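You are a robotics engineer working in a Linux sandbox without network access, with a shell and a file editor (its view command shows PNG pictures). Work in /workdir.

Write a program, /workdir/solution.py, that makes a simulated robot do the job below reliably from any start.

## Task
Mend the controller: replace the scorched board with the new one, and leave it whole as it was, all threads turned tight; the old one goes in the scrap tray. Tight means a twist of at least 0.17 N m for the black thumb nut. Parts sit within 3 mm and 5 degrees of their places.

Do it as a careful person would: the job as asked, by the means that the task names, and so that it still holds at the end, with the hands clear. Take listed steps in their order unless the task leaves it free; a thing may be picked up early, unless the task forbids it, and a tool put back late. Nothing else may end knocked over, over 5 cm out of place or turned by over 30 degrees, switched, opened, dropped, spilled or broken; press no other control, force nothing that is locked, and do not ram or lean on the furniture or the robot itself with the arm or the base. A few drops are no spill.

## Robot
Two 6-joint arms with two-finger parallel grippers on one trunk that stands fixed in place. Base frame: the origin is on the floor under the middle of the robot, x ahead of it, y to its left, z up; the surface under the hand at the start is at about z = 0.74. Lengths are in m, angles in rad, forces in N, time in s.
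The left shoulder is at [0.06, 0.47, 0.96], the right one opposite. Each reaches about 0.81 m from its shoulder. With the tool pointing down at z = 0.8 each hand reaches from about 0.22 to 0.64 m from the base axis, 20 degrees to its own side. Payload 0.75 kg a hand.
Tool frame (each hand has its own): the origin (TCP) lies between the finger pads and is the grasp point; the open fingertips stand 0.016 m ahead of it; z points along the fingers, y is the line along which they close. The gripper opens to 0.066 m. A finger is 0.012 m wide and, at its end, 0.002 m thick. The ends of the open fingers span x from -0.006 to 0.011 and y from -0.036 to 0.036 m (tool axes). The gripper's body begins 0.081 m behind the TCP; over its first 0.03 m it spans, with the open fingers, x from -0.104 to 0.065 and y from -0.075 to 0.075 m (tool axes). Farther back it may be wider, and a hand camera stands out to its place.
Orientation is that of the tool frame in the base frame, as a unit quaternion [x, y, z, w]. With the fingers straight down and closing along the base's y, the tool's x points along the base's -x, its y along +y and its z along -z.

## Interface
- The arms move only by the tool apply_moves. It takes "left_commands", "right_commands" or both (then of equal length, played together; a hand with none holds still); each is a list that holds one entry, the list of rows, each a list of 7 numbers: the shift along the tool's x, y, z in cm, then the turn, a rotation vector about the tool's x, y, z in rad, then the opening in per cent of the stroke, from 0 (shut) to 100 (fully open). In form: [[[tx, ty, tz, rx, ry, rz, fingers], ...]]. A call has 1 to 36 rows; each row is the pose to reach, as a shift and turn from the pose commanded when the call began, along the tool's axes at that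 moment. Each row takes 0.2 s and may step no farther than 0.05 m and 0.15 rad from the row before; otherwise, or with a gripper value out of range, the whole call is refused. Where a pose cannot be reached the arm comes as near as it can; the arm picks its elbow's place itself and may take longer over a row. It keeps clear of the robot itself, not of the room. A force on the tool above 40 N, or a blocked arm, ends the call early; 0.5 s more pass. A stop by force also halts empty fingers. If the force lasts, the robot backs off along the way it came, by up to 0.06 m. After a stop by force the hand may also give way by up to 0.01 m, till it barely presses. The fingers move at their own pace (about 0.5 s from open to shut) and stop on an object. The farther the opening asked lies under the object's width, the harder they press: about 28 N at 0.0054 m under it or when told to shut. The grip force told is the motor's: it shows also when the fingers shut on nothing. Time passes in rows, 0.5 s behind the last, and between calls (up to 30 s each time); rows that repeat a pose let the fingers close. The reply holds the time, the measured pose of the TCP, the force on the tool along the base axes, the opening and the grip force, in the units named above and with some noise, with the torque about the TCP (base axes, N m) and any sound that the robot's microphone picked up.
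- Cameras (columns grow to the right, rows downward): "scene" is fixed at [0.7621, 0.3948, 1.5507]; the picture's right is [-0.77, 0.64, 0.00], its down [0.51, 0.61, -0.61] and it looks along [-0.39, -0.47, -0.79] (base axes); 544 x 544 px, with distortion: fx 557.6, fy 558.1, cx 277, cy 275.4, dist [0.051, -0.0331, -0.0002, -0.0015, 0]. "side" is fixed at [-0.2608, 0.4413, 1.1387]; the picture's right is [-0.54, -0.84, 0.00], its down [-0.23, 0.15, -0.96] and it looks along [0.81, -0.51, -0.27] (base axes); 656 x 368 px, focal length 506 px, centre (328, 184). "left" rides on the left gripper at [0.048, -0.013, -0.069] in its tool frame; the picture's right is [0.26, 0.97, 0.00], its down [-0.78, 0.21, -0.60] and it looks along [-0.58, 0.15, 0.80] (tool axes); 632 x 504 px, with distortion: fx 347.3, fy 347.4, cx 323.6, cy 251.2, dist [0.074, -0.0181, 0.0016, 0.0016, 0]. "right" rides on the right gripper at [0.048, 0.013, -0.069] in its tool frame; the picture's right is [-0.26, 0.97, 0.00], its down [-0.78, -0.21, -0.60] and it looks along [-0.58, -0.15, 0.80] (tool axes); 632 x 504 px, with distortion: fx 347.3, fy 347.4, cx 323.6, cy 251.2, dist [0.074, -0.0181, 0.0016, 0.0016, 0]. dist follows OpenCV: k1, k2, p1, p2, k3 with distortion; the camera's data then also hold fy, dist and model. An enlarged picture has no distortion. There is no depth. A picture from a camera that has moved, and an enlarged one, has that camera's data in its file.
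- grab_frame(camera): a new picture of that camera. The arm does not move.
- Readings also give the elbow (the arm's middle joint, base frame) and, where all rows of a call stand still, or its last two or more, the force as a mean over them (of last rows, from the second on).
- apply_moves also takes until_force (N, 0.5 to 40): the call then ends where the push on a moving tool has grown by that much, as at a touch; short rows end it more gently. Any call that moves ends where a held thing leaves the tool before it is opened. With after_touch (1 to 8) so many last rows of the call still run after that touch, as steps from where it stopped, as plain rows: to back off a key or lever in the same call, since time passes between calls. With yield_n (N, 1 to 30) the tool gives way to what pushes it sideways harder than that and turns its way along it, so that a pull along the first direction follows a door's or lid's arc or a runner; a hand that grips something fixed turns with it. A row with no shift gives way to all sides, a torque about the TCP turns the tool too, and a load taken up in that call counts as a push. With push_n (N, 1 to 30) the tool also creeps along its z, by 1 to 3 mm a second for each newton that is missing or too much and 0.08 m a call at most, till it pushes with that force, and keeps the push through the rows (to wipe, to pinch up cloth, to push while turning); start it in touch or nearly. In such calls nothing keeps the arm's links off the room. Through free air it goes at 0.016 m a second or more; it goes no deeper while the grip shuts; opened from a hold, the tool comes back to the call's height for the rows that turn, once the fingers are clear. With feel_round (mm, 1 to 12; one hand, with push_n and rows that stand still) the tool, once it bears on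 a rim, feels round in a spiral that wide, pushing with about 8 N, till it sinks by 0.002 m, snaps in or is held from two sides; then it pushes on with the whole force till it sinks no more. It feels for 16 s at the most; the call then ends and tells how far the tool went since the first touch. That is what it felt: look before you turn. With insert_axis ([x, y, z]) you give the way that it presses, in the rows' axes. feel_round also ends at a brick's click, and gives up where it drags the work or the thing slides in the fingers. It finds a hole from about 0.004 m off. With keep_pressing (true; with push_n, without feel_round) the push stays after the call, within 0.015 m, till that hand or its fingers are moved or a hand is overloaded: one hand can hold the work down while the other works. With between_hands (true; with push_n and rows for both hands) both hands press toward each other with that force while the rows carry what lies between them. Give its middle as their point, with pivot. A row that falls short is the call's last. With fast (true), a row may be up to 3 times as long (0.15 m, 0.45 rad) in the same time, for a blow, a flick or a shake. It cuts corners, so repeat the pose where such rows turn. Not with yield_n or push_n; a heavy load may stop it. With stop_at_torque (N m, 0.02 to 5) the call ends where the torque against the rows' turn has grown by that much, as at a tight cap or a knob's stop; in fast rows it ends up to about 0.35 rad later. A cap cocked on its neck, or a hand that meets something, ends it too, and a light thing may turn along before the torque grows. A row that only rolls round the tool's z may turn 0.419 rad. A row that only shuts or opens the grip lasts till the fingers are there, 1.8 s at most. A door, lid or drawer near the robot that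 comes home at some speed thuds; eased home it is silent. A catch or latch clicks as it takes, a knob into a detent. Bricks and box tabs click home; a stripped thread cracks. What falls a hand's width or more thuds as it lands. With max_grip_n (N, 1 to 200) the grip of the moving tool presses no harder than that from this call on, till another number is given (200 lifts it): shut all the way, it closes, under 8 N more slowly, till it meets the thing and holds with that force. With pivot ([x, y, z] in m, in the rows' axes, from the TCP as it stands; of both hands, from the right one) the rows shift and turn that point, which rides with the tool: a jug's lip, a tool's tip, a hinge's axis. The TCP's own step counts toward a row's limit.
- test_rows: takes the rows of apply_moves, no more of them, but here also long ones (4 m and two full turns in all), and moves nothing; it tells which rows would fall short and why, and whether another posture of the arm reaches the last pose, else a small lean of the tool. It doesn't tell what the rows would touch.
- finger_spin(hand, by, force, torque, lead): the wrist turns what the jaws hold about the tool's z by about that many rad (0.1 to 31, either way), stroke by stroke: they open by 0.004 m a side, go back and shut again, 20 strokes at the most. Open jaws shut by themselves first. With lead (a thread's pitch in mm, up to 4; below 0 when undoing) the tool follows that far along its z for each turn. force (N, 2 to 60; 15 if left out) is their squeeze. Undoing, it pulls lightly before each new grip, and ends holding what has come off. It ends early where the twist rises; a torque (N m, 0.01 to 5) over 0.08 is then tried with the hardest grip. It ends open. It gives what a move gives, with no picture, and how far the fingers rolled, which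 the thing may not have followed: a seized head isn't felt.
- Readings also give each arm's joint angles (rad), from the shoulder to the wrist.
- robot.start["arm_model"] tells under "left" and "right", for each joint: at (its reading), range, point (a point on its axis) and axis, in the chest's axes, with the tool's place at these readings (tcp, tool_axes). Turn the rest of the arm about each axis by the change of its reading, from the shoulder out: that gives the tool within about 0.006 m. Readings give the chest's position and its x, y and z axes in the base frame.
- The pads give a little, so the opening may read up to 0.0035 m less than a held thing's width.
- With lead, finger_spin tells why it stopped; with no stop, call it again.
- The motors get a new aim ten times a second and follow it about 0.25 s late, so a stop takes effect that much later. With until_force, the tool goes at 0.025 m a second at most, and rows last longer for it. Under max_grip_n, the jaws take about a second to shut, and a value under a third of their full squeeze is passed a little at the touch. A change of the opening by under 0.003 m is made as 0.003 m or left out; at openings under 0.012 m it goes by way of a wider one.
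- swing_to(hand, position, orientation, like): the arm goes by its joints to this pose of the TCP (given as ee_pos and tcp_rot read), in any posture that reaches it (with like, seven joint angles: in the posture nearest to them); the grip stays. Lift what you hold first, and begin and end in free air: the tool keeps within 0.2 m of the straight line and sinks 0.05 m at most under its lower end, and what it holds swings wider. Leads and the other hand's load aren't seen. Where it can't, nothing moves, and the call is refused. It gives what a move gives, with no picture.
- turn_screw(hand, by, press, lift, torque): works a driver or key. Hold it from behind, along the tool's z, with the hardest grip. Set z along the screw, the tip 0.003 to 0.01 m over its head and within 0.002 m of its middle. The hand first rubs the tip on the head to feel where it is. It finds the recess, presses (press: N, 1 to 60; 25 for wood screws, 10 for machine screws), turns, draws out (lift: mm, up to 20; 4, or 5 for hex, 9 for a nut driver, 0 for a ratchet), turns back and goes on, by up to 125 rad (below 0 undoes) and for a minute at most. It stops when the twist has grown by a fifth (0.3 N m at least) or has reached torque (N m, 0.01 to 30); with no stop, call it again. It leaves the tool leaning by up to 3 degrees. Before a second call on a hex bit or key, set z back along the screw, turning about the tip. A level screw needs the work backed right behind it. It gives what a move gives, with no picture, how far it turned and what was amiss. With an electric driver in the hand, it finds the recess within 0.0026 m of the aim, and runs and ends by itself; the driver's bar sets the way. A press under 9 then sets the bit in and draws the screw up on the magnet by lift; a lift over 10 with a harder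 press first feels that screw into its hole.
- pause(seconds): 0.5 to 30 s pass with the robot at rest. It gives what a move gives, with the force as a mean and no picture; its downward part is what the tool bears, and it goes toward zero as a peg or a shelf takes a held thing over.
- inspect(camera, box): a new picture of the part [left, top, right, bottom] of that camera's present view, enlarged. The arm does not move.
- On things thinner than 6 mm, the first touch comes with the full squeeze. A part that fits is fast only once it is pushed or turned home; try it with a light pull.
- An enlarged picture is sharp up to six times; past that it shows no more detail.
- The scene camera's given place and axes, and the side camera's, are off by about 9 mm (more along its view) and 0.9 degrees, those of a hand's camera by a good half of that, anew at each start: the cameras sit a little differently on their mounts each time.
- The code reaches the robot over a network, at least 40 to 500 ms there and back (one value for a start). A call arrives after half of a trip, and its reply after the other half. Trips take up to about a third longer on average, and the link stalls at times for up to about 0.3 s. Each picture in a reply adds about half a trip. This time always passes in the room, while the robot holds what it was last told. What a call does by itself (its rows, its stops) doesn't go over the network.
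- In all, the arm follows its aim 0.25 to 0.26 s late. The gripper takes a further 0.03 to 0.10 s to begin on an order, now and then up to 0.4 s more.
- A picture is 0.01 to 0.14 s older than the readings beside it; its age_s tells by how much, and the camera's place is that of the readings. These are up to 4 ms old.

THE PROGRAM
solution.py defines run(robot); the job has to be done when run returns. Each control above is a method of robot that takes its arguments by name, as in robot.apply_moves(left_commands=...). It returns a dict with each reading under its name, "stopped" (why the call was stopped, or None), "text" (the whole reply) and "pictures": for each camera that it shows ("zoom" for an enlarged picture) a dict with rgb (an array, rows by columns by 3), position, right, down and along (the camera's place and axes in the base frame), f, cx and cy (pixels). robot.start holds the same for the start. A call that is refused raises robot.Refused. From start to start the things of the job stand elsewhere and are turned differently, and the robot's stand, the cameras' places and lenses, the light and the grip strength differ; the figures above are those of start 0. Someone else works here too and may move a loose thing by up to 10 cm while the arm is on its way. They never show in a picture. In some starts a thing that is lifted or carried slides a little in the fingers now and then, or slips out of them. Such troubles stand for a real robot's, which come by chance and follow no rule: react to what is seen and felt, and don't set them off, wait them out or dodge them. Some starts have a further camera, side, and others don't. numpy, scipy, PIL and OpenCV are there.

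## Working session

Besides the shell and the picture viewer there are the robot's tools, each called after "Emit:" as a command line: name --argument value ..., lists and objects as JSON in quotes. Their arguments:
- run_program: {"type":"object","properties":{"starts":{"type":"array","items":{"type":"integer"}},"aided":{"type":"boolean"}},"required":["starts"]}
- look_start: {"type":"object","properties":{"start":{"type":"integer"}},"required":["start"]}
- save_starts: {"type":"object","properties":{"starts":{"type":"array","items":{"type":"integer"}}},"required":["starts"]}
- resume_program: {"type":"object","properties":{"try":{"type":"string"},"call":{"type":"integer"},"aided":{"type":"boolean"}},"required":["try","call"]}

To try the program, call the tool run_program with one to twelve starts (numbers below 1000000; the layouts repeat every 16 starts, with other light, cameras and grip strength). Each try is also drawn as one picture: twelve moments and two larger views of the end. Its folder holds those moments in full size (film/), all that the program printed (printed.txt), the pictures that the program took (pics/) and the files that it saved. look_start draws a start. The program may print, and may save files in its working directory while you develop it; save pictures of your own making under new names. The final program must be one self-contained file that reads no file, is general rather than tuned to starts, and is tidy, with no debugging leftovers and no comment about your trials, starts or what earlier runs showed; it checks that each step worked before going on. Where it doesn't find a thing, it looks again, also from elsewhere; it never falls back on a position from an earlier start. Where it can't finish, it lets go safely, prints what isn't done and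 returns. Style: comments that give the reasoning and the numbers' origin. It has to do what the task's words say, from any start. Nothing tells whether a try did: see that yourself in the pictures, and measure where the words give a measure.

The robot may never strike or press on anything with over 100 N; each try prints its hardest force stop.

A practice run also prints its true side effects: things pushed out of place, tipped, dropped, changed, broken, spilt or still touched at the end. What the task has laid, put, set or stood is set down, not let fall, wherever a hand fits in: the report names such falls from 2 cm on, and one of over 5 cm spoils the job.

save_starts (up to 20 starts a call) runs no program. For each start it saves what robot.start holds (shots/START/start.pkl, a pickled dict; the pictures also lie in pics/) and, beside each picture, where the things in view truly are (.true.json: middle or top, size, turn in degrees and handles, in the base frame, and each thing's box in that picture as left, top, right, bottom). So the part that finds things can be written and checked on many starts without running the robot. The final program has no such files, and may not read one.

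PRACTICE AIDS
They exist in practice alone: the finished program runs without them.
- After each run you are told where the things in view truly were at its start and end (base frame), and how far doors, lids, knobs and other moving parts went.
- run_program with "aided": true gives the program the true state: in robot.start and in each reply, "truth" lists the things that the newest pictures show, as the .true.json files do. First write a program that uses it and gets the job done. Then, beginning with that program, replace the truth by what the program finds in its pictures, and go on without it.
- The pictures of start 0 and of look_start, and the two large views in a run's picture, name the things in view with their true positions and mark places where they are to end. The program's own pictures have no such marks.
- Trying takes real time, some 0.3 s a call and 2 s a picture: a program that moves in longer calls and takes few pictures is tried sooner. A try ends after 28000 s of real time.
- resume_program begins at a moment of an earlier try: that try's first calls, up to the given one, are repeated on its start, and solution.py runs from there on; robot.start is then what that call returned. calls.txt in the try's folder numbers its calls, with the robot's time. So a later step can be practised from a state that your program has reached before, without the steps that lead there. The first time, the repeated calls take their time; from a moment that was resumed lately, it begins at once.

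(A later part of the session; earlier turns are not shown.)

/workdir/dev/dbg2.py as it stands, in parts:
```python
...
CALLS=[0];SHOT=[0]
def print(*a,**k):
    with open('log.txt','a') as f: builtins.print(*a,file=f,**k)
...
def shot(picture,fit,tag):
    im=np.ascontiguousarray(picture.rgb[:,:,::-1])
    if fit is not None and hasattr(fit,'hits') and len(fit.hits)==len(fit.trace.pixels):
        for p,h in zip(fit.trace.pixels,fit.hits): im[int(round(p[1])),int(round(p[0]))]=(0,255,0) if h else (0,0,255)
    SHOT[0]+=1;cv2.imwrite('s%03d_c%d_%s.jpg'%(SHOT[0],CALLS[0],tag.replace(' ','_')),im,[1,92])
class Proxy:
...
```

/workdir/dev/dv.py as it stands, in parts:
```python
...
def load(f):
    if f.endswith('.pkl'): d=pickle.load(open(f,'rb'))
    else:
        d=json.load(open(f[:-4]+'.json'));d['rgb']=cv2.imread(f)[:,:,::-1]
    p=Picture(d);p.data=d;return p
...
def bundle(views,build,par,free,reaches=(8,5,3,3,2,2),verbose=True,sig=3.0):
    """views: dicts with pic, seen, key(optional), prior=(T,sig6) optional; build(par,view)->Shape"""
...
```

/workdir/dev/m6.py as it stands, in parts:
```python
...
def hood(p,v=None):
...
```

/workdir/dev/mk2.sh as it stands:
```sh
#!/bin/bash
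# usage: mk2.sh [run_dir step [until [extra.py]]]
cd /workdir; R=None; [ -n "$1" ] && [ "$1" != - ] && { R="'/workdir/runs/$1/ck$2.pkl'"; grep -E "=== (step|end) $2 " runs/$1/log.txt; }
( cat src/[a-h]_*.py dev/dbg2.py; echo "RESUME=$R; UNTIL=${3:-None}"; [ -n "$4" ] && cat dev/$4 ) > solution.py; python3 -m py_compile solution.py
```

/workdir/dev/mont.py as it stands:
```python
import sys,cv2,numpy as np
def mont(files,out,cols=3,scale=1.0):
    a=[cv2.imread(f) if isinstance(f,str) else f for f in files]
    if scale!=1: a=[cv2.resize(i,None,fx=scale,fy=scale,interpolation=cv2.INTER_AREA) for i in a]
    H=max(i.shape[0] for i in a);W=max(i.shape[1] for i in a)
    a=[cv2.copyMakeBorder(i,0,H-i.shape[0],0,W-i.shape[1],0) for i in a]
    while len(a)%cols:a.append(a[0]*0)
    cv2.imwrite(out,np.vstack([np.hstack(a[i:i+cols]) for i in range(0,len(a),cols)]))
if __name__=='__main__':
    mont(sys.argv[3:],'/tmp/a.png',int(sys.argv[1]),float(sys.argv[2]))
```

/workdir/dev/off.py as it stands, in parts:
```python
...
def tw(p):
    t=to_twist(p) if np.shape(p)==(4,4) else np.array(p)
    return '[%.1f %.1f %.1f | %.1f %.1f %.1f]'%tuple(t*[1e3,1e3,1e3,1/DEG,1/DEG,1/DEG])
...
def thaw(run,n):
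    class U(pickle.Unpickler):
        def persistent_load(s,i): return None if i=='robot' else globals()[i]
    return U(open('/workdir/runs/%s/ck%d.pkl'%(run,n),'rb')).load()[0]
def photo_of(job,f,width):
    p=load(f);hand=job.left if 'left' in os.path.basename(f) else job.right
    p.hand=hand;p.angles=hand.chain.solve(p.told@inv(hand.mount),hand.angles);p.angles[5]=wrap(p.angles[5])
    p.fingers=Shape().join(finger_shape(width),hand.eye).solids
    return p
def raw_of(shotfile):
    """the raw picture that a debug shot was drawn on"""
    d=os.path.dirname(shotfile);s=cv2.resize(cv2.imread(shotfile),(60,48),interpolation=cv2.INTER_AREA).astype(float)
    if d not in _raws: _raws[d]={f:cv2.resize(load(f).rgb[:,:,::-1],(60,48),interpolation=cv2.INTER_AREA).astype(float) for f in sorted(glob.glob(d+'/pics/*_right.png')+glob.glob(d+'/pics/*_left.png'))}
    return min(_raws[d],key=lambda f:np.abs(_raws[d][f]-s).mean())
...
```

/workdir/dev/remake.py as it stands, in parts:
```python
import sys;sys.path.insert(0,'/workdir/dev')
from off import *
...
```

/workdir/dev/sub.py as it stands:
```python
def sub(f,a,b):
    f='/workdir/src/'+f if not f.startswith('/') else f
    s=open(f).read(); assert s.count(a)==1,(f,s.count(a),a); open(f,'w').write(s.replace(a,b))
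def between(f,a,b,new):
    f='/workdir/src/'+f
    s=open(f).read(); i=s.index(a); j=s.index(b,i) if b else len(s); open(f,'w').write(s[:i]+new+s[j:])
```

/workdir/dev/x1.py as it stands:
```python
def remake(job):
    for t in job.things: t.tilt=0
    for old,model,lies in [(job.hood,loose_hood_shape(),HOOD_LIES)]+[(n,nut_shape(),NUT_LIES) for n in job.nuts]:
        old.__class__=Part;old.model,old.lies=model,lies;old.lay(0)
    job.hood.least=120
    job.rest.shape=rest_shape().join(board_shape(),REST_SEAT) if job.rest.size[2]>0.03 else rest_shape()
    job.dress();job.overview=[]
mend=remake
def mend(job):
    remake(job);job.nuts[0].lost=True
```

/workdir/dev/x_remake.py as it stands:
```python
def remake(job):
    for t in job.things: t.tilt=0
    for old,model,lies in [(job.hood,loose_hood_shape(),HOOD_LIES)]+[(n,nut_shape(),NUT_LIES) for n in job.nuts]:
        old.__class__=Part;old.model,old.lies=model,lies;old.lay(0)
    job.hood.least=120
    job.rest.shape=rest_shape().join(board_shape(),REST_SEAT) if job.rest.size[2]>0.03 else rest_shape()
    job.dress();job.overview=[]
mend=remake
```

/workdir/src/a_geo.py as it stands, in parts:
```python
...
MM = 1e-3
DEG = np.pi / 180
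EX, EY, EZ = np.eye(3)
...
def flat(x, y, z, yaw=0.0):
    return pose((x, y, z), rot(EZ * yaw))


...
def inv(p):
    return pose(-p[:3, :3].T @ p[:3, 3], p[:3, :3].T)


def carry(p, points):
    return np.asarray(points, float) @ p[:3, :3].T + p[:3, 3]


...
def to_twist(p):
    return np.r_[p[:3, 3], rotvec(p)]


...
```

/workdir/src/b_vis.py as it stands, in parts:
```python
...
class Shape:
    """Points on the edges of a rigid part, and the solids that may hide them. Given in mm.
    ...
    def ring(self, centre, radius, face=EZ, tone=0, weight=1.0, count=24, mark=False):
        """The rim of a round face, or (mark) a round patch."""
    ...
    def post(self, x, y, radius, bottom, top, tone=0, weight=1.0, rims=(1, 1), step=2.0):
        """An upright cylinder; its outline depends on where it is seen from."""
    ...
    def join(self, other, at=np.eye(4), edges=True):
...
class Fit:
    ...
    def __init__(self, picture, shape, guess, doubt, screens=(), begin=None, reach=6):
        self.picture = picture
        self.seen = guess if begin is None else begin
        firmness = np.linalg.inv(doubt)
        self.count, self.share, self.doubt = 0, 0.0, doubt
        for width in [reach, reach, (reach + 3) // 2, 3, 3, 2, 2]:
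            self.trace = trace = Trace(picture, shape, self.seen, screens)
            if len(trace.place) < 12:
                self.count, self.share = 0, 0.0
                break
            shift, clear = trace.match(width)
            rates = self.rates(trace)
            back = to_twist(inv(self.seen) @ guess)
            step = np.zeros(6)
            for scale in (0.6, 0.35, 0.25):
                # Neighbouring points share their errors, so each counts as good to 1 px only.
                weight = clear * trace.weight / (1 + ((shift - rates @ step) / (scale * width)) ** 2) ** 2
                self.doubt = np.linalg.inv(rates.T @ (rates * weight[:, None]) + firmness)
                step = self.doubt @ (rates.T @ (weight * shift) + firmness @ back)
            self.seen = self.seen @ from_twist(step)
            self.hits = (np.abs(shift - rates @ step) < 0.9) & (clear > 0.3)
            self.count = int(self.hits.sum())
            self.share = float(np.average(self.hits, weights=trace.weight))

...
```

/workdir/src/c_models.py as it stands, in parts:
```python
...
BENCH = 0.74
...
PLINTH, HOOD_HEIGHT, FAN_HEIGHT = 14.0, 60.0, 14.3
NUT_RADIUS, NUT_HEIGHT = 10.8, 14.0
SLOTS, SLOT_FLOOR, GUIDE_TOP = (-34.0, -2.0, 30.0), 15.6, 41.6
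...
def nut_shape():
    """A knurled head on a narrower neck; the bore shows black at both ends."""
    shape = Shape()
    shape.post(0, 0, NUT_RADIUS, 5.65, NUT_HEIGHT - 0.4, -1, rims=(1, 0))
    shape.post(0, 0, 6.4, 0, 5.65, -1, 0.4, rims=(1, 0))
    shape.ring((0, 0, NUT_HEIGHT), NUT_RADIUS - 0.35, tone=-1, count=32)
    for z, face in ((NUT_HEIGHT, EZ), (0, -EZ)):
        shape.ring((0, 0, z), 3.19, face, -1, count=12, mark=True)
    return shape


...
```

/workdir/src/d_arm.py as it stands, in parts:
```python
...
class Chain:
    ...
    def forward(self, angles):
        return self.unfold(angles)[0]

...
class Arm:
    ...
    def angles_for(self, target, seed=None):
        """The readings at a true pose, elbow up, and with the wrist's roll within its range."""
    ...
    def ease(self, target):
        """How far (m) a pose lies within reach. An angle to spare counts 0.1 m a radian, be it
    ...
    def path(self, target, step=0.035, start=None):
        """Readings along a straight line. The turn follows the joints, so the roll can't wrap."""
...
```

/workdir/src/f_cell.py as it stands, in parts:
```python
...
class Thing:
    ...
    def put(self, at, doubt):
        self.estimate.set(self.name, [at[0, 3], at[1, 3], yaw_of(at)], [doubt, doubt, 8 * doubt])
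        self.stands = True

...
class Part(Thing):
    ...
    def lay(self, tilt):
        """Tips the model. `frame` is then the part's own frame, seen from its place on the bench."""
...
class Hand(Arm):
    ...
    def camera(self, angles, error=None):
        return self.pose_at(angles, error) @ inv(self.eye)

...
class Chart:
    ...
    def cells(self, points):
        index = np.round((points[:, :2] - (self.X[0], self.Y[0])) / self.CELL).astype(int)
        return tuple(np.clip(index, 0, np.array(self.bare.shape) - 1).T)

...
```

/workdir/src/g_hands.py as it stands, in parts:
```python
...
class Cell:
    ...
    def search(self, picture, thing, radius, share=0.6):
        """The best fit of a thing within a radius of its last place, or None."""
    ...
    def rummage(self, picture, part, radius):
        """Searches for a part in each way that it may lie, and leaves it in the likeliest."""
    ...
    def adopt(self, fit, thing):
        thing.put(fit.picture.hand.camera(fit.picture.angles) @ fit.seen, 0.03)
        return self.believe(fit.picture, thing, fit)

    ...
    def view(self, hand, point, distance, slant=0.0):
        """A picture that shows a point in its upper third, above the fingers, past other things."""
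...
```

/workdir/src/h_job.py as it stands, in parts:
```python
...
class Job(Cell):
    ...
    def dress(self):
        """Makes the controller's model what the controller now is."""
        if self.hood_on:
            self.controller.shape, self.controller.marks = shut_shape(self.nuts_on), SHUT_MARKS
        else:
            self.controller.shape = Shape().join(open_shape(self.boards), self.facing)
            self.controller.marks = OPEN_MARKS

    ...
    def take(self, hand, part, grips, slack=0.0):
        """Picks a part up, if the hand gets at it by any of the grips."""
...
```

```bash
cd /workdir && dev/lastlog 200 | grep -v "stage\|wind" | head -70; ls runs/040_start79/ | grep jpg | head -40 | tr '\n' ' '
```

```text
runs/040_start79/
=== step 10 tighten the left nut call 310 t 0 cpu 1
  lies left nut {0: '0.79/43', 52: '0.70/31', 90: None, 180: '0.84/59'}
  see r left nut 0.82/58 [1.2 -0.1 -0.6 | -0.6 -2.1 -0.0] chi 0
  lies left nut {0: '0.81/47', 52: None, 90: None, 180: '0.81/61'}
  see r left nut 0.79/59 [0.0 -0.0 -0.8 | -0.1 -2.1 -0.0] chi 0
  located left nut 180 [546.6 -268.2 740.0 | 0.0 0.0 0.3]
  see r left nut 0.77/57 [-0.7 0.9 0.0 | 0.1 -0.1 -0.1] chi 0
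  see r left nut 0.59/40 [0.4 0.1 -0.1 | 0.6 -0.2 0.6] chi 0
  see r left nut 0.57/38 [0.2 0.0 -0.4 | 0.7 0.2 0.3] chi 0
  see r left nut 0.63/27 [0.0 0.4 -0.0 | 1.4 0.1 0.0] chi 0
  take right left nut 180 0.0 [546.8 -268.1 740.0 | 0.0 0.0 0.5] [-4.1 -7.1 15.0 | -135.9 -78.5 -42.9]
  clasp r 0.0209 13.3
  grasp left nut 0.43/26 [0.3 -0.0 -0.8 | 0.1 -3.1 0.0] w 0.0209
Trying again, since the left nut isn't seen in the fingers.
  grasp left nut 0.52/21 [-0.8 -0.1 -0.1 | 0.0 1.3 0.0] w 0.0209
  touch 0.002 [-2.3 0.1 -2.5 | -0.2 0.2 0.0] [ 1.2 -1.2  0.2]
  touch 0.006 [-3.9 -0.6 -6.3 | -0.3 0.6 0.3] [0.1 0.3 1.1]
  lies left nut {0: '0.82/45', 52: '0.73/44', 90: '0.59/46', 180: '0.83/59'}
  see r left nut 0.83/59 [0.7 -0.0 -3.3 | -0.1 -2.0 -0.0] chi 0
  lies left nut {0: '0.76/44', 52: '0.62/34', 90: None, 180: '0.82/61'}
  see r left nut 0.80/58 [0.1 0.0 -0.5 | 0.1 -2.4 0.0] chi 0
  located left nut 180 [478.9 -259.4 740.0 | 0.0 0.0 -0.3]
  see r left nut 0.76/57 [-0.3 0.2 -0.1 | -0.0 -0.2 -0.1] chi 0
  see r left nut 0.56/40 [0.1 0.6 0.0 | 0.5 -0.4 0.2] chi 0
  see r left nut 0.61/26 [-0.1 0.2 0.2 | 0.9 -0.1 0.1] chi 0
  take right left nut 180 0.0 [478.8 -259.2 740.0 | 0.0 0.0 -0.3] [-4.1 -7.1 15.0 | -135.9 -78.5 -42.9]
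  clasp r 0.0209 12.1
  grasp left nut 0.54/27 [0.2 -0.2 0.4 | 0.0 0.1 -0.0] w 0.0209
  grasp left nut 0.62/36 [0.7 0.0 1.5 | 0.1 -8.3 0.1] w 0.0209
  touch 0.002 [-1.0 -0.3 -3.6 | -0.1 0.2 -0.2] [0.5 0.  2. ]
  touch 0.006 [-1.3 -0.4 -7.2 | -0.1 0.3 -0.1] [-1.2 -1.4  5.7]
  lies left nut {0: '0.57/33', 52: '0.56/31', 90: '0.77/57', 180: '0.55/40'}
  see r left nut 0.78/58 [-0.0 -0.6 0.2 | -1.1 -0.0 0.0] chi 0
  lies left nut {0: None, 52: None, 90: '0.89/63', 180: None}
  see r left nut 0.89/63 [-0.0 -0.0 -0.9 | -0.9 0.0 0.0] chi 0
  located left nut 90 [435.6 -289.4 740.0 | 0.0 0.0 90.2]
  see r left nut 0.86/63 [0.9 0.1 -1.4 | -0.2 -0.0 -0.5] chi 0
  see r left nut 0.88/69 [0.4 -0.2 -0.3 | 0.0 0.0 0.0] chi 0
  see r left nut 0.86/68 [-0.1 -0.3 -0.1 | -0.1 -0.0 -0.1] chi 0
  MISS r left nut 0.50/41
Trying again, since the left nut isn't where it was.
  see r controller 0.79/286 [0.4 0.7 -0.1 | 0.2 -0.0 -0.1] chi 0
  count 1 0.023732008412480354
  lies left nut {0: '0.52/31', 52: '0.52/33', 90: '0.78/59', 180: None}
  see r left nut 0.78/58 [-0.0 -0.6 1.1 | -0.7 -0.0 0.1] chi 0
  lies left nut {0: None, 52: None, 90: '0.92/64', 180: None}
  see r left nut 0.92/64 [0.0 -0.0 -0.2 | -0.8 0.0 0.0] chi 0
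  located left nut 90 [435.2 -289.8 740.0 | 0.0 0.0 90.1]
  see r left nut 0.93/68 [0.4 -0.3 -0.3 | -0.2 -0.0 -0.5] chi 0
  see r left nut 0.83/68 [0.1 -0.2 -0.1 | 0.1 0.0 0.0] chi 0
  see r left nut 0.54/39 [-0.3 0.2 0.6 | 0.3 -0.0 -0.2] chi 0
  see r left nut 0.51/39 [-0.2 0.2 0.4 | 0.1 -0.0 -0.0] chi 0
  see r left nut 0.54/40 [-0.0 0.2 0.4 | 0.1 -0.0 -0.3] chi 0
  MISS r left nut 0.54/42
Trying again, since the left nut isn't where it was.
  see r controller 0.80/300 [0.2 -0.4 -0.4 | 0.0 -0.0 -0.0] chi 0
  lies left nut {0: '0.58/33', 52: '0.51/32', 90: '0.81/63', 180: None}
  see r left nut 0.82/64 [0.0 0.2 -9.3 | 0.5 -0.0 0.0] chi 0
  lies left nut {0: None, 52: None, 90: '0.94/66', 180: None}
  see r left nut 0.94/66 [0.0 -0.0 -0.4 | -0.7 0.0 0.0] chi 0
  located left nut 90 [435.6 -289.9 740.0 | 0.0 0.0 90.0]
  see r left nut 0.92/66 [0.8 -0.1 -0.4 | -0.1 -0.0 -0.1] chi 0
  see r left nut 0.86/66 [0.0 -0.1 0.3 | -0.0 -0.0 0.0] chi 0
  see r left nut 0.58/42 [-0.4 0.0 1.0 | 0.4 -0.0 -0.3] chi 0
  take right left nut 90 0.0 [435.5 -289.9 740.0 | 0.0 0.0 89.9] [-0.0 12.2 18.8 | 107.3 -107.3 33.8]
  clasp r 0.0209 12.6
  grasp left nut 0.85/48 [0.9 -0.2 0.3 | 0.0 -0.0 0.0] w 0.0209
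  grasp left nut 0.79/46 [0.2 -0.1 -0.0 | -0.0 -0.1 0.1] w 0.0209
  touch 0.002 [0.2 -0.8 -2.0 | -0.1 -0.0 -0.1] [ 0.3  0.1 -1.1]
s001_c312_left_nut.jpg s002_c314_left_nut.jpg s003_c316_left_nut.jpg s004_c318_left_nut.jpg s005_c320_left_nut.jpg s006_c323_left_nut.jpg s007_c326_grasp.jpg s008_c331_grasp.jpg s009_c339_left_nut.jpg s010_c341_left_nut.jpg s011_c343_left_nut.jpg s012_c345_left_nut.jpg s013_c352_left_nut.jpg s014_c355_grasp.jpg s015_c358_grasp.jpg s016_c367_left_nut.jpg s017_c369_left_nut.jpg s018_c371_left_nut.jpg s019_c373_left_nut.jpg s020_c375_left_nut.jpg s021_c377_MISS.jpg s022_c384_controller.jpg s023_c386_left_nut.jpg s024_c388_left_nut.jpg s025_c390_left_nut.jpg s026_c392_left_nut.jpg s027_c398_left_nut.jpg s028_c400_left_nut.jpg s029_c402_left_nut.jpg s030_c405_MISS.jpg s031_c412_controller.jpg s032_c414_left_nut.jpg s033_c416_left_nut.jpg s034_c418_left_nut.jpg s035_c421_left_nut.jpg s036_c425_left_nut.jpg s037_c428_grasp.jpg s038_c431_grasp.jpg s039_c439_left_nut.jpg s040_c441_left_nut.jpg 
```

```bash
cd /workdir && cat > dev/crops.py <<'E'
import sys,cv2,numpy as np
sys.path.insert(0,'/workdir/dev')
from mont import mont
# usage: crops.py COLS SIZE files: crops round the overlay points
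ims=[]
for f in sys.argv[3:]:
    a=cv2.imread(f);b=a.astype(int);m=((b[...,1]-np.maximum(b[...,0],b[...,2]))>45)&(b[...,1]>90)|((b[...,2]-np.maximum(b[...,0],b[...,1]))>45)
    y,x=np.nonzero(m);cx,cy=(int(np.median(x)),int(np.median(y))) if len(x) else (300,200)
    r=int(max(np.percentile(np.hypot(x-cx,y-cy),70)*1.5,20)) if len(x) else 200
    a=cv2.copyMakeBorder(a,r,r,r,r,0)[cy:cy+2*r,cx:cx+2*r];a=(255*(a/255.)**0.7).astype(np.uint8)
    a=cv2.resize(a,(int(sys.argv[2]),)*2,interpolation=cv2.INTER_CUBIC);cv2.putText(a,f.split('/')[-1][:4],(2,12),0,0.45,(0,255,255));ims.append(a)
mont(ims,'/tmp/a.png',int(sys.argv[1]),1)
E
cd runs/040_start79; python3 ../../dev/crops.py 4 320 s002* s005* s006* s007* s015* s017* s020* s021* s030* s036* s037* s040*
```

```text
(no output)
```

View /tmp/a.png

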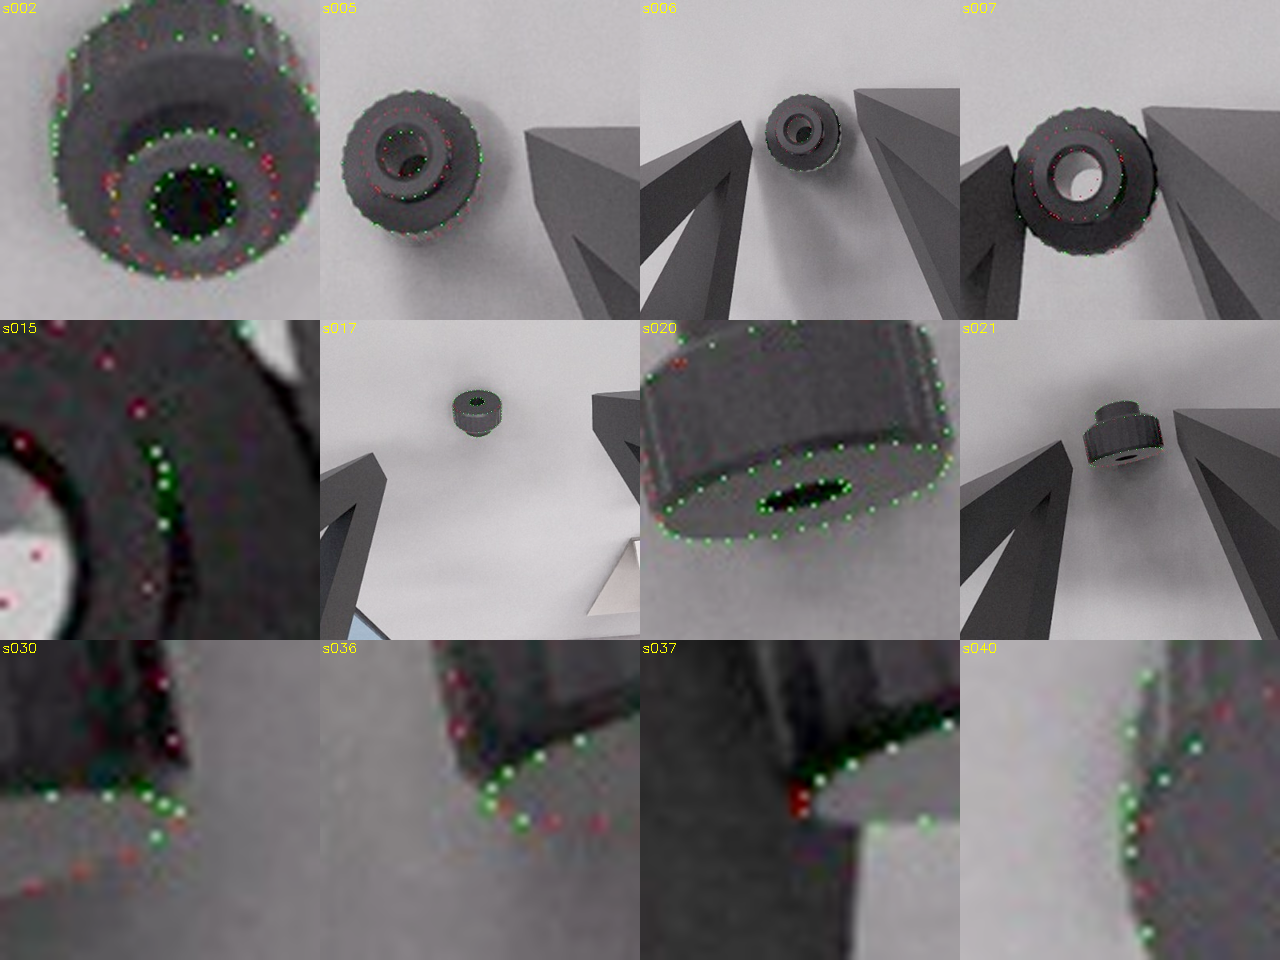

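```bash
cd /workdir && python3 - <<'E'
exec(open('/workdir/dev/sub.py').read())
sub('b_vis.py','''            self.hits = (np.abs(shift - rates @ step) < 0.9) & (clear > 0.3)
''','''            # From very near, the models' own errors count for more than a pixel.
            near = 0.35 * MM * picture.f[0] / carry(self.seen, trace.place)[:, 2]
            self.hits = (np.abs(shift - rates @ step) < np.maximum(near, 0.9)) & (clear > 0.3)
''')
sub('/workdir/dev/dbg2.py','''    SHOT[0]+=1;''','''    if fit is not None: open('seen.txt','a').write('%d %s %s\\n'%(SHOT[0]+1,tag.replace(' ','_'),' '.join('%.6f'%v for v in to_twist(fit.seen))))
    SHOT[0]+=1;''')
E
cat > /tmp/t3.py <<'E'
import sys;sys.path.insert(0,'/workdir/dev')
from off import *
job=thaw('040_start79',10);nut=job.nuts[0]
views=[]
for n,tilt,at in [(2,180,(546.8,-268.1,0)),(3,180,(546.8,-268.1,0)),(4,180,(546.8,-268.1,0)),(6,180,(546.8,-268.1,0)),(10,180,(478.8,-259.2,0)),(12,180,(478.8,-259.2,0)),(17,90,(435.6,-289.4,90)),(19,90,(435.6,-289.4,90)),(20,90,(435.6,-289.4,90)),(21,90,(435.6,-289.4,90)),(26,90,(435.6,-289.4,90)),(30,90,(435.6,-289.4,90)),(35,90,(435.6,-289.4,90)),(36,90,(435.6,-289.4,90))]:
    p=photo_of(job,raw_of(glob.glob('/workdir/runs/040_start79/s%03d*'%n)[0]),0.066 if n in(2,10,17) else 0.034)
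    nut.lay(tilt);nut.put(flat(at[0]*MM,at[1]*MM,BENCH,at[2]*DEG),0.002)
    f=job.search(p,nut,0.03,0.3)
    if not f: print(n,'none');continue
    print(n,f.count,round(f.share,2),end='; ')
    views.append(dict(pic=p,seen=f.seen@nut.frame,screens=p.fingers,prior=(f.seen@nut.frame,np.r_[[0.002]*3,[0.02]*3])))
def build(q,v):
    s=Shape();s.post(0,0,q['R'],q['z1'],13.6,-1,rims=(0,0));s.post(0,0,q['rn'],0,5.65,-1,0.4,rims=(0,0))
    s.ring((0,0,q['z1']),q['R1'],-EZ,-1);s.ring((0,0,q['z0']),q['r0'],-EZ,-1,0.4);s.ring((0,0,14),q['R2'],tone=-1,count=32)
    s.ring((0,0,14),q['b1'],EZ,-1,count=12,mark=True);s.ring((0,0,q['z0']),q['b0'],-EZ,-1,count=12,mark=True);s.solids=nut_shape().solids[:1]
    return s
q=dict(R=10.8,R1=10.8,R2=10.45,rn=6.4,r0=6.4,z1=5.65,z0=0,b1=3.19,b0=3.19)
print();bundle(views,build,q,['R','R1','rn','r0','z1','z0','b1','b0'],reaches=(4,3,3,3,2),sig=1)
E
python3 /tmp/t3.py
```

```text
2 63 0.85; 3 57 0.77; 4 45 0.65; 6 31 0.68; 10 62 0.82; 12 39 0.58; 17 65 0.92; 19 74 0.96; 20 74 0.95; 21 49 0.67; 26 77 0.98; 30 41 0.65; 35 73 0.95; 36 50 0.69; 
R=11.11(0.03) R1=11.00(0.04) rn=6.48(0.05) r0=6.33(0.05) z1=5.61(0.04) z0=-0.06(0.05) b1=3.14(0.04) b0=3.38(0.03)
[[0.72 0.7  0.54 0.57 0.69 0.6  0.88 0.95 0.94 0.77 0.97 0.66 0.94 0.76]
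 [0.38 0.43 0.57 0.34 0.41 0.57 0.2  0.2  0.2  0.28 0.22 0.59 0.22 0.44]]
```

```bash
cd /workdir && python3 - <<'E'
exec(open('/workdir/dev/sub.py').read())
sub('c_models.py','NUT_RADIUS, NUT_HEIGHT = 10.8, 14.0','NUT_RADIUS, NUT_HEIGHT = 11.0, 14.0')
sub('c_models.py','NUT_RADIUS - 0.35','NUT_RADIUS - 0.5')
sub('c_models.py','''    for z, face in ((NUT_HEIGHT, EZ), (0, -EZ)):
        shape.ring((0, 0, z), 3.19, face, -1, count=12, mark=True)
''','''    shape.ring((0, 0, NUT_HEIGHT), 3.15, EZ, -1, count=12, mark=True)
    shape.ring((0, 0, 0), 3.4, -EZ, -1, count=12, mark=True)
''')
E
cat dev/x_remake.py > dev/x1.py; cat >> dev/x1.py <<'E'
def mend(job):
    remake(job);job.hood_on=False;job.dress();job.hood.put(flat(0.384,-0.152,BENCH,-61*DEG),0.03);job.hood.lost=True
    h=job.right;h.take(job.robot.start);h.aim=h.chain.forward(h.angles);h.opening=0;CALLS[0]=178
E
dev/mk2.sh 039_start80 4 5 x1.py; sed -n '176,180p' runs/039_start80/calls.txt | cut -c1-150
```

```text
=== step 4 lift off the hood call 164 t 314.8 cpu 27
176 332.2 s grab_frame
177 334.7 s apply_moves
178 337.4 s apply_moves
179 338.4 s pause
180 340.2 s apply_moves
```

Emit:
resume_program --try "039_start80" --call 178

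```text
start 80: the program ran to its end; ended at 854 s after 201 calls; force stops 0; side effects: none; picture: runs/041_start80/film.png
truly, at the start (base frame, m): controller base middle [0.443, -0.081, 0.78], turned -23.0 degrees; fan hood middle [0.443, -0.081, 0.791], turned -23.0 degrees; board middle [0.493, -0.226, 0.773], turned -54.0 degrees; black thumb nut middle [0.385, -0.056, 0.821], turned -23.0 degrees; black thumb nut middle [0.501, -0.106, 0.821], turned -23.0 degrees; scrap top [0.445, 0.23, 0.744], turned -90.0 degrees; scrap tray middle [0.445, 0.23, 0.754], turned -90.0 degrees; card rest middle [0.49, -0.223, 0.751], turned -54.0 degrees; controller leaflet middle [0.716, -0.065, 0.873], turned -78.0 degrees
truly, at the end (base frame, m): controller base middle [0.343, -0.055, 0.78], turned -90.0 degrees; fan hood middle [0.255, -0.207, 0.777], turned -105.0 degrees; board middle [0.343, -0.024, 0.781], turned -90.0 degrees; board middle [0.343, -0.056, 0.781], turned -90.0 degrees; board middle [0.493, -0.226, 0.773], turned -54.0 degrees; black thumb nut middle [0.344, -0.224, 0.747], turned 110.0 degrees; black thumb nut middle [0.343, -0.3, 0.747], turned 125.0 degrees; scorched board middle [0.343, -0.088, 0.781], turned -90.0 degrees; scrap top [0.445, 0.23, 0.744], turned -90.0 degrees; label middle [0.443, 0.6, 0.815], turned -90.0 degrees; scrap tray middle [0.445, 0.23, 0.754], turned -90.0 degrees; label feeder middle [0.476, 0.6, 0.777], turned -90.0 degrees; controller leaflet middle [0.788, -0.036, 0.873], turned -70.0 degrees; card rest middle [0.49, -0.223, 0.751], turned -54.0 degrees; mailer right inner wall middle [0.357, 0.753, 0.741], turned to 0.0 degrees (shut 90.0, open 0.0)
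truly, parts that move: mailer right inner wall turns from 90 (shut) to 0 (open) degrees: 0 at the start, 0 to 0 on the way, 0 at the end
FAILED at step 4
```

```bash
cd /workdir && dev/lastlog 200 | grep -v "stage\|wind" | head -70
```

```text
runs/041_start80/
=== step 4 lift off the hood call 178 t 0 cpu 1
  lies hood {0: None, 90: None, 180: None}
  lies hood {0: '0.65/300', 90: '0.58/243', 180: '0.52/212'}
  see r hood 0.65/302 [-1.9 1.7 -36.7 | -2.5 2.5 0.5] chi 61
  lies hood {0: None, 90: None, 180: None}
  lies hood {0: None, 90: None, 180: None}
  lies hood {0: None, 90: None, 180: None}
  lies hood {0: None, 90: None, 180: None}
  lies hood {0: None, 90: None, 180: None}
  lies hood {0: None, 90: None, 180: None}
  lies hood {0: None, 90: None, 180: None}
  lies hood {0: None, 90: None, 180: None}
  lies hood {0: None, 90: None, 180: None}
  lies hood {0: None, 90: None, 180: None}
  lies hood {0: None, 90: None, 180: None}
  lies hood {0: None, 90: None, 180: None}
  lies hood {0: None, 90: None, 180: None}
  lies hood {0: None, 90: None, 180: None}
  lies hood {0: None, 90: None, 180: None}
  lies hood {0: None, 90: None, 180: None}
Traceback (most recent call last):
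  File "solution.py", line 2288, in run
    for name,step in job.steps()[job.__dict__.get('step_no',0):UNTIL]: job.attempt(step)
                                                                       ~~~~~~~~~~~^^^^^^
  File "solution.py", line 2282, in attempt
    _attempt(job,step,*a,**k);job.step_no=n+1
    ~~~~~~~~^^^^^^^^^^^^^^^^^
  File "solution.py", line 2209, in attempt
    return step()
  File "solution.py", line 1891, in lift_hood
    self.stow(self.hood)
    ~~~~~~~~~^^^^^^^^^^^
  File "solution.py", line 1780, in stow
    self.fetch(part)
    ~~~~~~~~~~^^^^^^
  File "solution.py", line 1765, in fetch
    self.locate(part)
    ~~~~~~~~~~~^^^^^^
  File "solution.py", line 2159, in locate
    raise Trouble(f"the {thing.name} isn't found")
<run_path>.Trouble: the hood isn't found
```

```bash
cd /workdir && python3 dev/mont.py 3 0.7 runs/041_start80/s00[1-9]*.jpg
```

```text
(no output)
```

View /tmp/a.png

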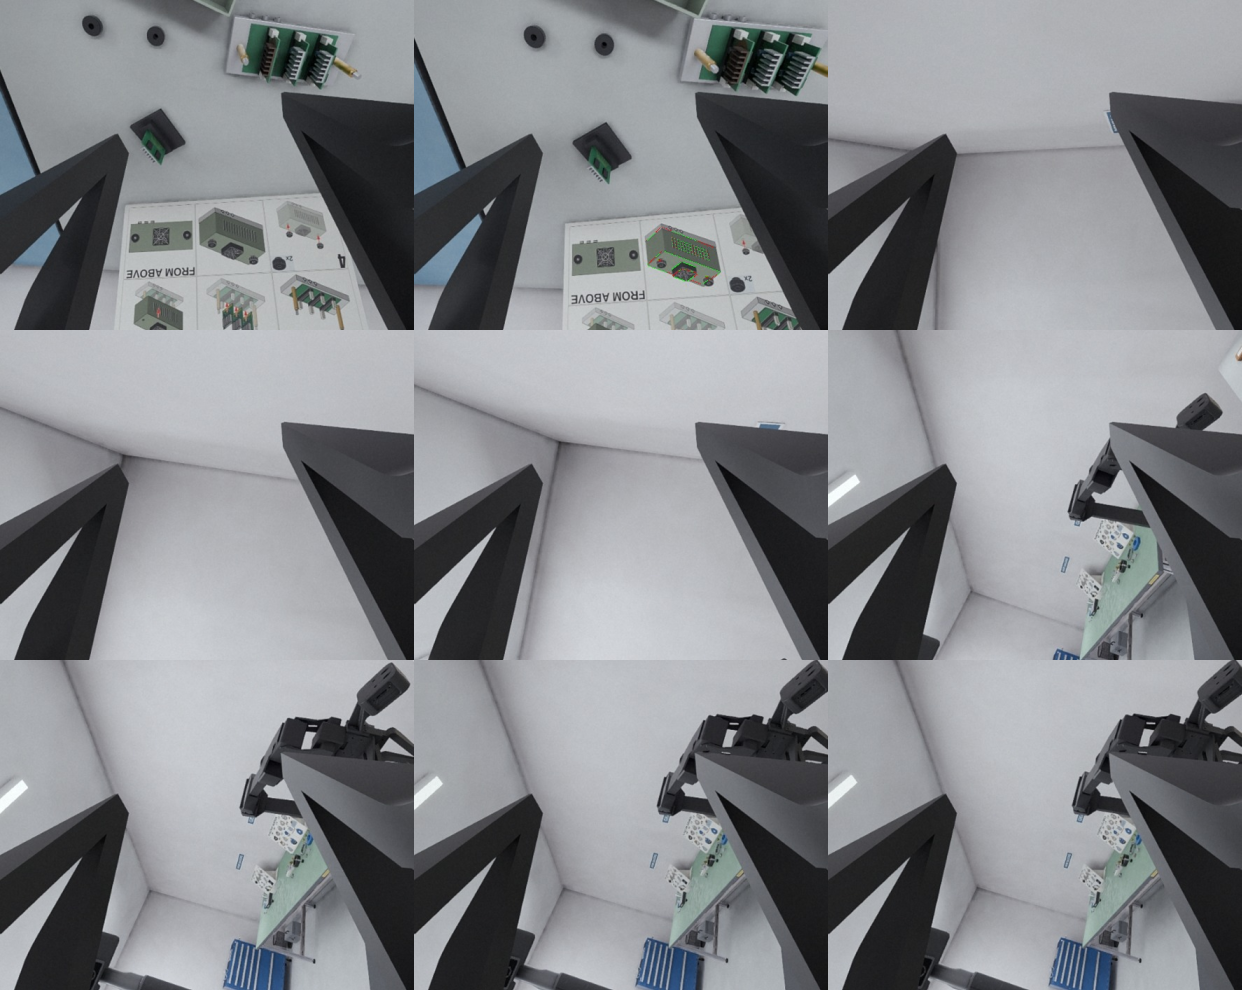

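```bash
cd /workdir && cat > /tmp/t4.py <<'E'
import sys;sys.path.insert(0,'/workdir/dev')
from off import *
job=thaw('041_start80',4);h=job.right
for n in range(1,6):
    f=raw_of(glob.glob('/workdir/runs/041_start80/s%03d*'%n)[0]);p=load(f);print(n,f[-14:],tw(p.told@inv(h.mount)))
p=photo_of(job,raw_of(glob.glob('/workdir/runs/041_start80/s002*')[0]),0.066)
f=job.rummage(p,job.hood,0.35);at=h.camera(p.angles)@f.seen;print(tw(at),job.chart.rough[job.chart.cells(at[None,:3,3])],job.chart.unknown[job.chart.cells(at[None,:3,3])])
job.adopt(f,job.hood);print(tw(job.hood.pose),h.error)
h.angles=p.angles
def travel(hand,t,*a):
    print(tw(t),hand.ease(t),hand.angles_for(t));print(hand.path(t))
job.travel=travel;h.photo=lambda:None
job.view(h,job.hood.middle,0.26,0.4)
c=job.chart;im=np.dstack([c.rough*255,c.bare*255,c.plain*120]).astype(np.uint8);cv2.imwrite('/tmp/a.png',cv2.resize(im[::-1,::-1],None,fx=2,fy=2,interpolation=0))
E
python3 /tmp/t4.py 2>&1 | cut -c1-200; grep -n "leaflet" runs/039_start80/*.txt | head -3
```

```text
1 /216_right.png [325.9 -160.8 1020.0 | -34.2 176.2 2.9]
2 /218_right.png [333.2 -204.9 979.4 | -29.9 177.3 2.9]
3 /251_right.png [699.8 -48.3 1189.3 | -70.0 28.4 -37.5]
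4 /286_right.png [671.4 -60.7 1269.7 | -66.2 19.8 -46.1]
5 /296_right.png [649.9 -64.6 1309.4 | -62.8 17.9 -42.6]
  lies hood {0: '0.65/299', 90: '0.58/241', 180: '0.52/211'}
[772.5 -40.5 704.6 | 0.6 3.8 -113.5] [ True] [0.28]
  see r hood 0.65/304 [-1.9 1.7 -36.8 | -2.5 2.5 0.5] chi 69
[764.7 -40.4 740.0 | -0.0 -0.0 -116.8] [ 0.001 -0.003 -0.021 -0.037  0.011 -0.    -0.    -0.002  0.   ]
[680.2 -118.0 914.0 | -57.7 141.5 14.7] -0.02858278620136634 [ 0.478  1.529  0.238  0.171  1.721 -0.239]
[[ 0.723  0.181  1.627  0.037  1.34   0.355]
 [ 0.692  0.277  1.509  0.047  1.389  0.297]
 [ 0.665  0.376  1.376  0.056  1.449  0.244]
 [ 0.64   0.484  1.223  0.065  1.521  0.195]
 [ 0.618  0.603  1.04   0.074  1.611  0.149]
 [ 0.597  0.749  0.801  0.084  1.731  0.107]
 [ 0.579  1.032  0.279  0.098  1.995  0.078]
 [ 0.561  1.604  0.238  3.283 -2.591 -3.05 ]
 [ 0.545  1.84   0.238  3.333 -2.799 -3.04 ]
 [ 0.53   1.996  0.238  3.381 -2.917 -3.033]
 [ 0.517  2.156  0.238  0.36   9.319  0.188]
 [ 0.504  2.201  0.238  3.519 -3.053 -2.977]
 [ 0.491  2.005  0.238  3.338 -2.713  3.076]
 [ 0.478  1.529  0.238  0.171  1.721 -0.239]]
```

View /tmp/a.png

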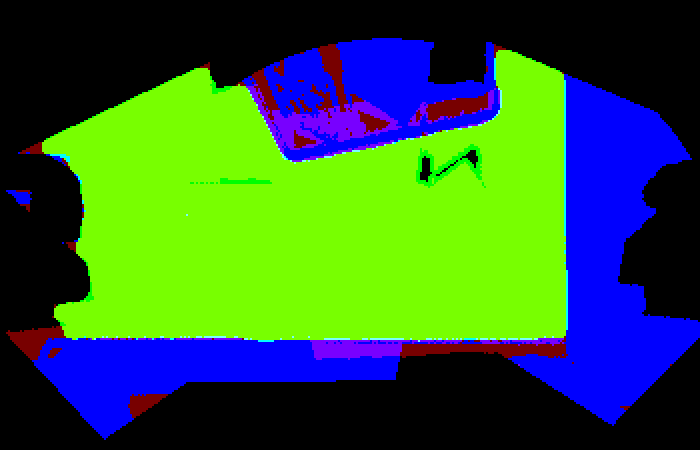

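```bash
cd /workdir && grep -hE "^  see " runs/03[579]_*/log.txt | awk '{c=$NF; if(c>12) print}' | sort -k1,1 | cut -c1-110 | head -40; grep -hE "^  see " runs/03[579]_*/log.txt | wc -l; python3 - <<'E'
import sys;sys.path.insert(0,'/workdir/dev')
from off import *
job=thaw('041_start80',4);c=job.right.chain;print(c.points,c.axes,c.span)
E
```

```text
  see l scrap tray 0.84/103 [-1.4 3.5 -9.6 | 0.4 0.1 0.4] chi 13
  see l scrap tray 0.89/114 [3.9 3.3 -9.6 | 0.2 0.5 0.0] chi 15
  see l scrap tray 0.92/107 [-2.9 3.6 -9.5 | -0.5 -0.3 -0.1] chi 13
  see r controller 0.67/138 [-2.5 -0.9 -0.3 | 0.4 0.1 0.8] chi 16
  see r controller 0.74/223 [-0.9 -0.8 -0.8 | 1.2 0.4 0.9] chi 16
  see r controller 0.76/216 [-0.4 -1.8 1.3 | -0.6 1.0 0.1] chi 14
  see r controller 0.78/167 [-1.3 2.4 0.2 | 1.6 0.8 0.0] chi 22
  see r controller 0.79/281 [-0.1 -0.8 -0.0 | -1.0 0.5 0.1] chi 15
  see r controller 0.79/290 [0.1 -5.2 -0.4 | -1.3 -0.0 0.3] chi 13
  see r controller 0.81/172 [-0.3 -1.8 -0.0 | 0.7 0.3 2.1] chi 13
  see r controller 0.84/279 [-1.3 -2.1 0.2 | 0.2 0.0 -1.3] chi 19
  see r controller 0.84/280 [-0.5 0.1 2.3 | 0.0 0.1 -0.0] chi 23
  see r controller 0.84/280 [-0.7 -2.5 -1.2 | -0.2 -0.1 -0.7] chi 16
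  see r controller 0.85/252 [-0.8 -2.4 -0.3 | 0.2 -0.0 -0.7] chi 13
  see r controller 0.86/294 [-1.0 -1.6 -0.5 | -0.1 -0.0 -1.3] chi 13
  see r controller 0.87/234 [0.6 -1.8 0.0 | 0.2 -0.0 1.3] chi 16
  see r controller 0.87/304 [-4.0 -1.1 -0.2 | -0.1 -0.0 0.7] chi 27
  see r controller 0.87/305 [-1.7 -3.4 0.1 | -0.2 0.0 -2.4] chi 47
  see r controller 0.89/221 [-0.8 -0.9 0.9 | 0.1 -0.0 -0.7] chi 14
  see r controller 0.89/262 [-3.1 -0.1 -0.0 | 0.1 0.0 0.3] chi 15
3032
[[ 0.06  -0.47   0.912]
 [ 0.06  -0.47   0.96 ]
 [ 0.121 -0.419  1.255]
 [ 0.275 -0.292  1.269]
 [ 0.351 -0.228  1.276]
 [ 0.35  -0.229  1.171]] [[ 0.     0.     1.   ]
 [-0.639  0.769  0.   ]
 [-0.639  0.769  0.   ]
 [ 0.767  0.637  0.07 ]
 [-0.639  0.769  0.001]
 [-0.009 -0.006 -1.   ]] 0.6058539346026319
```

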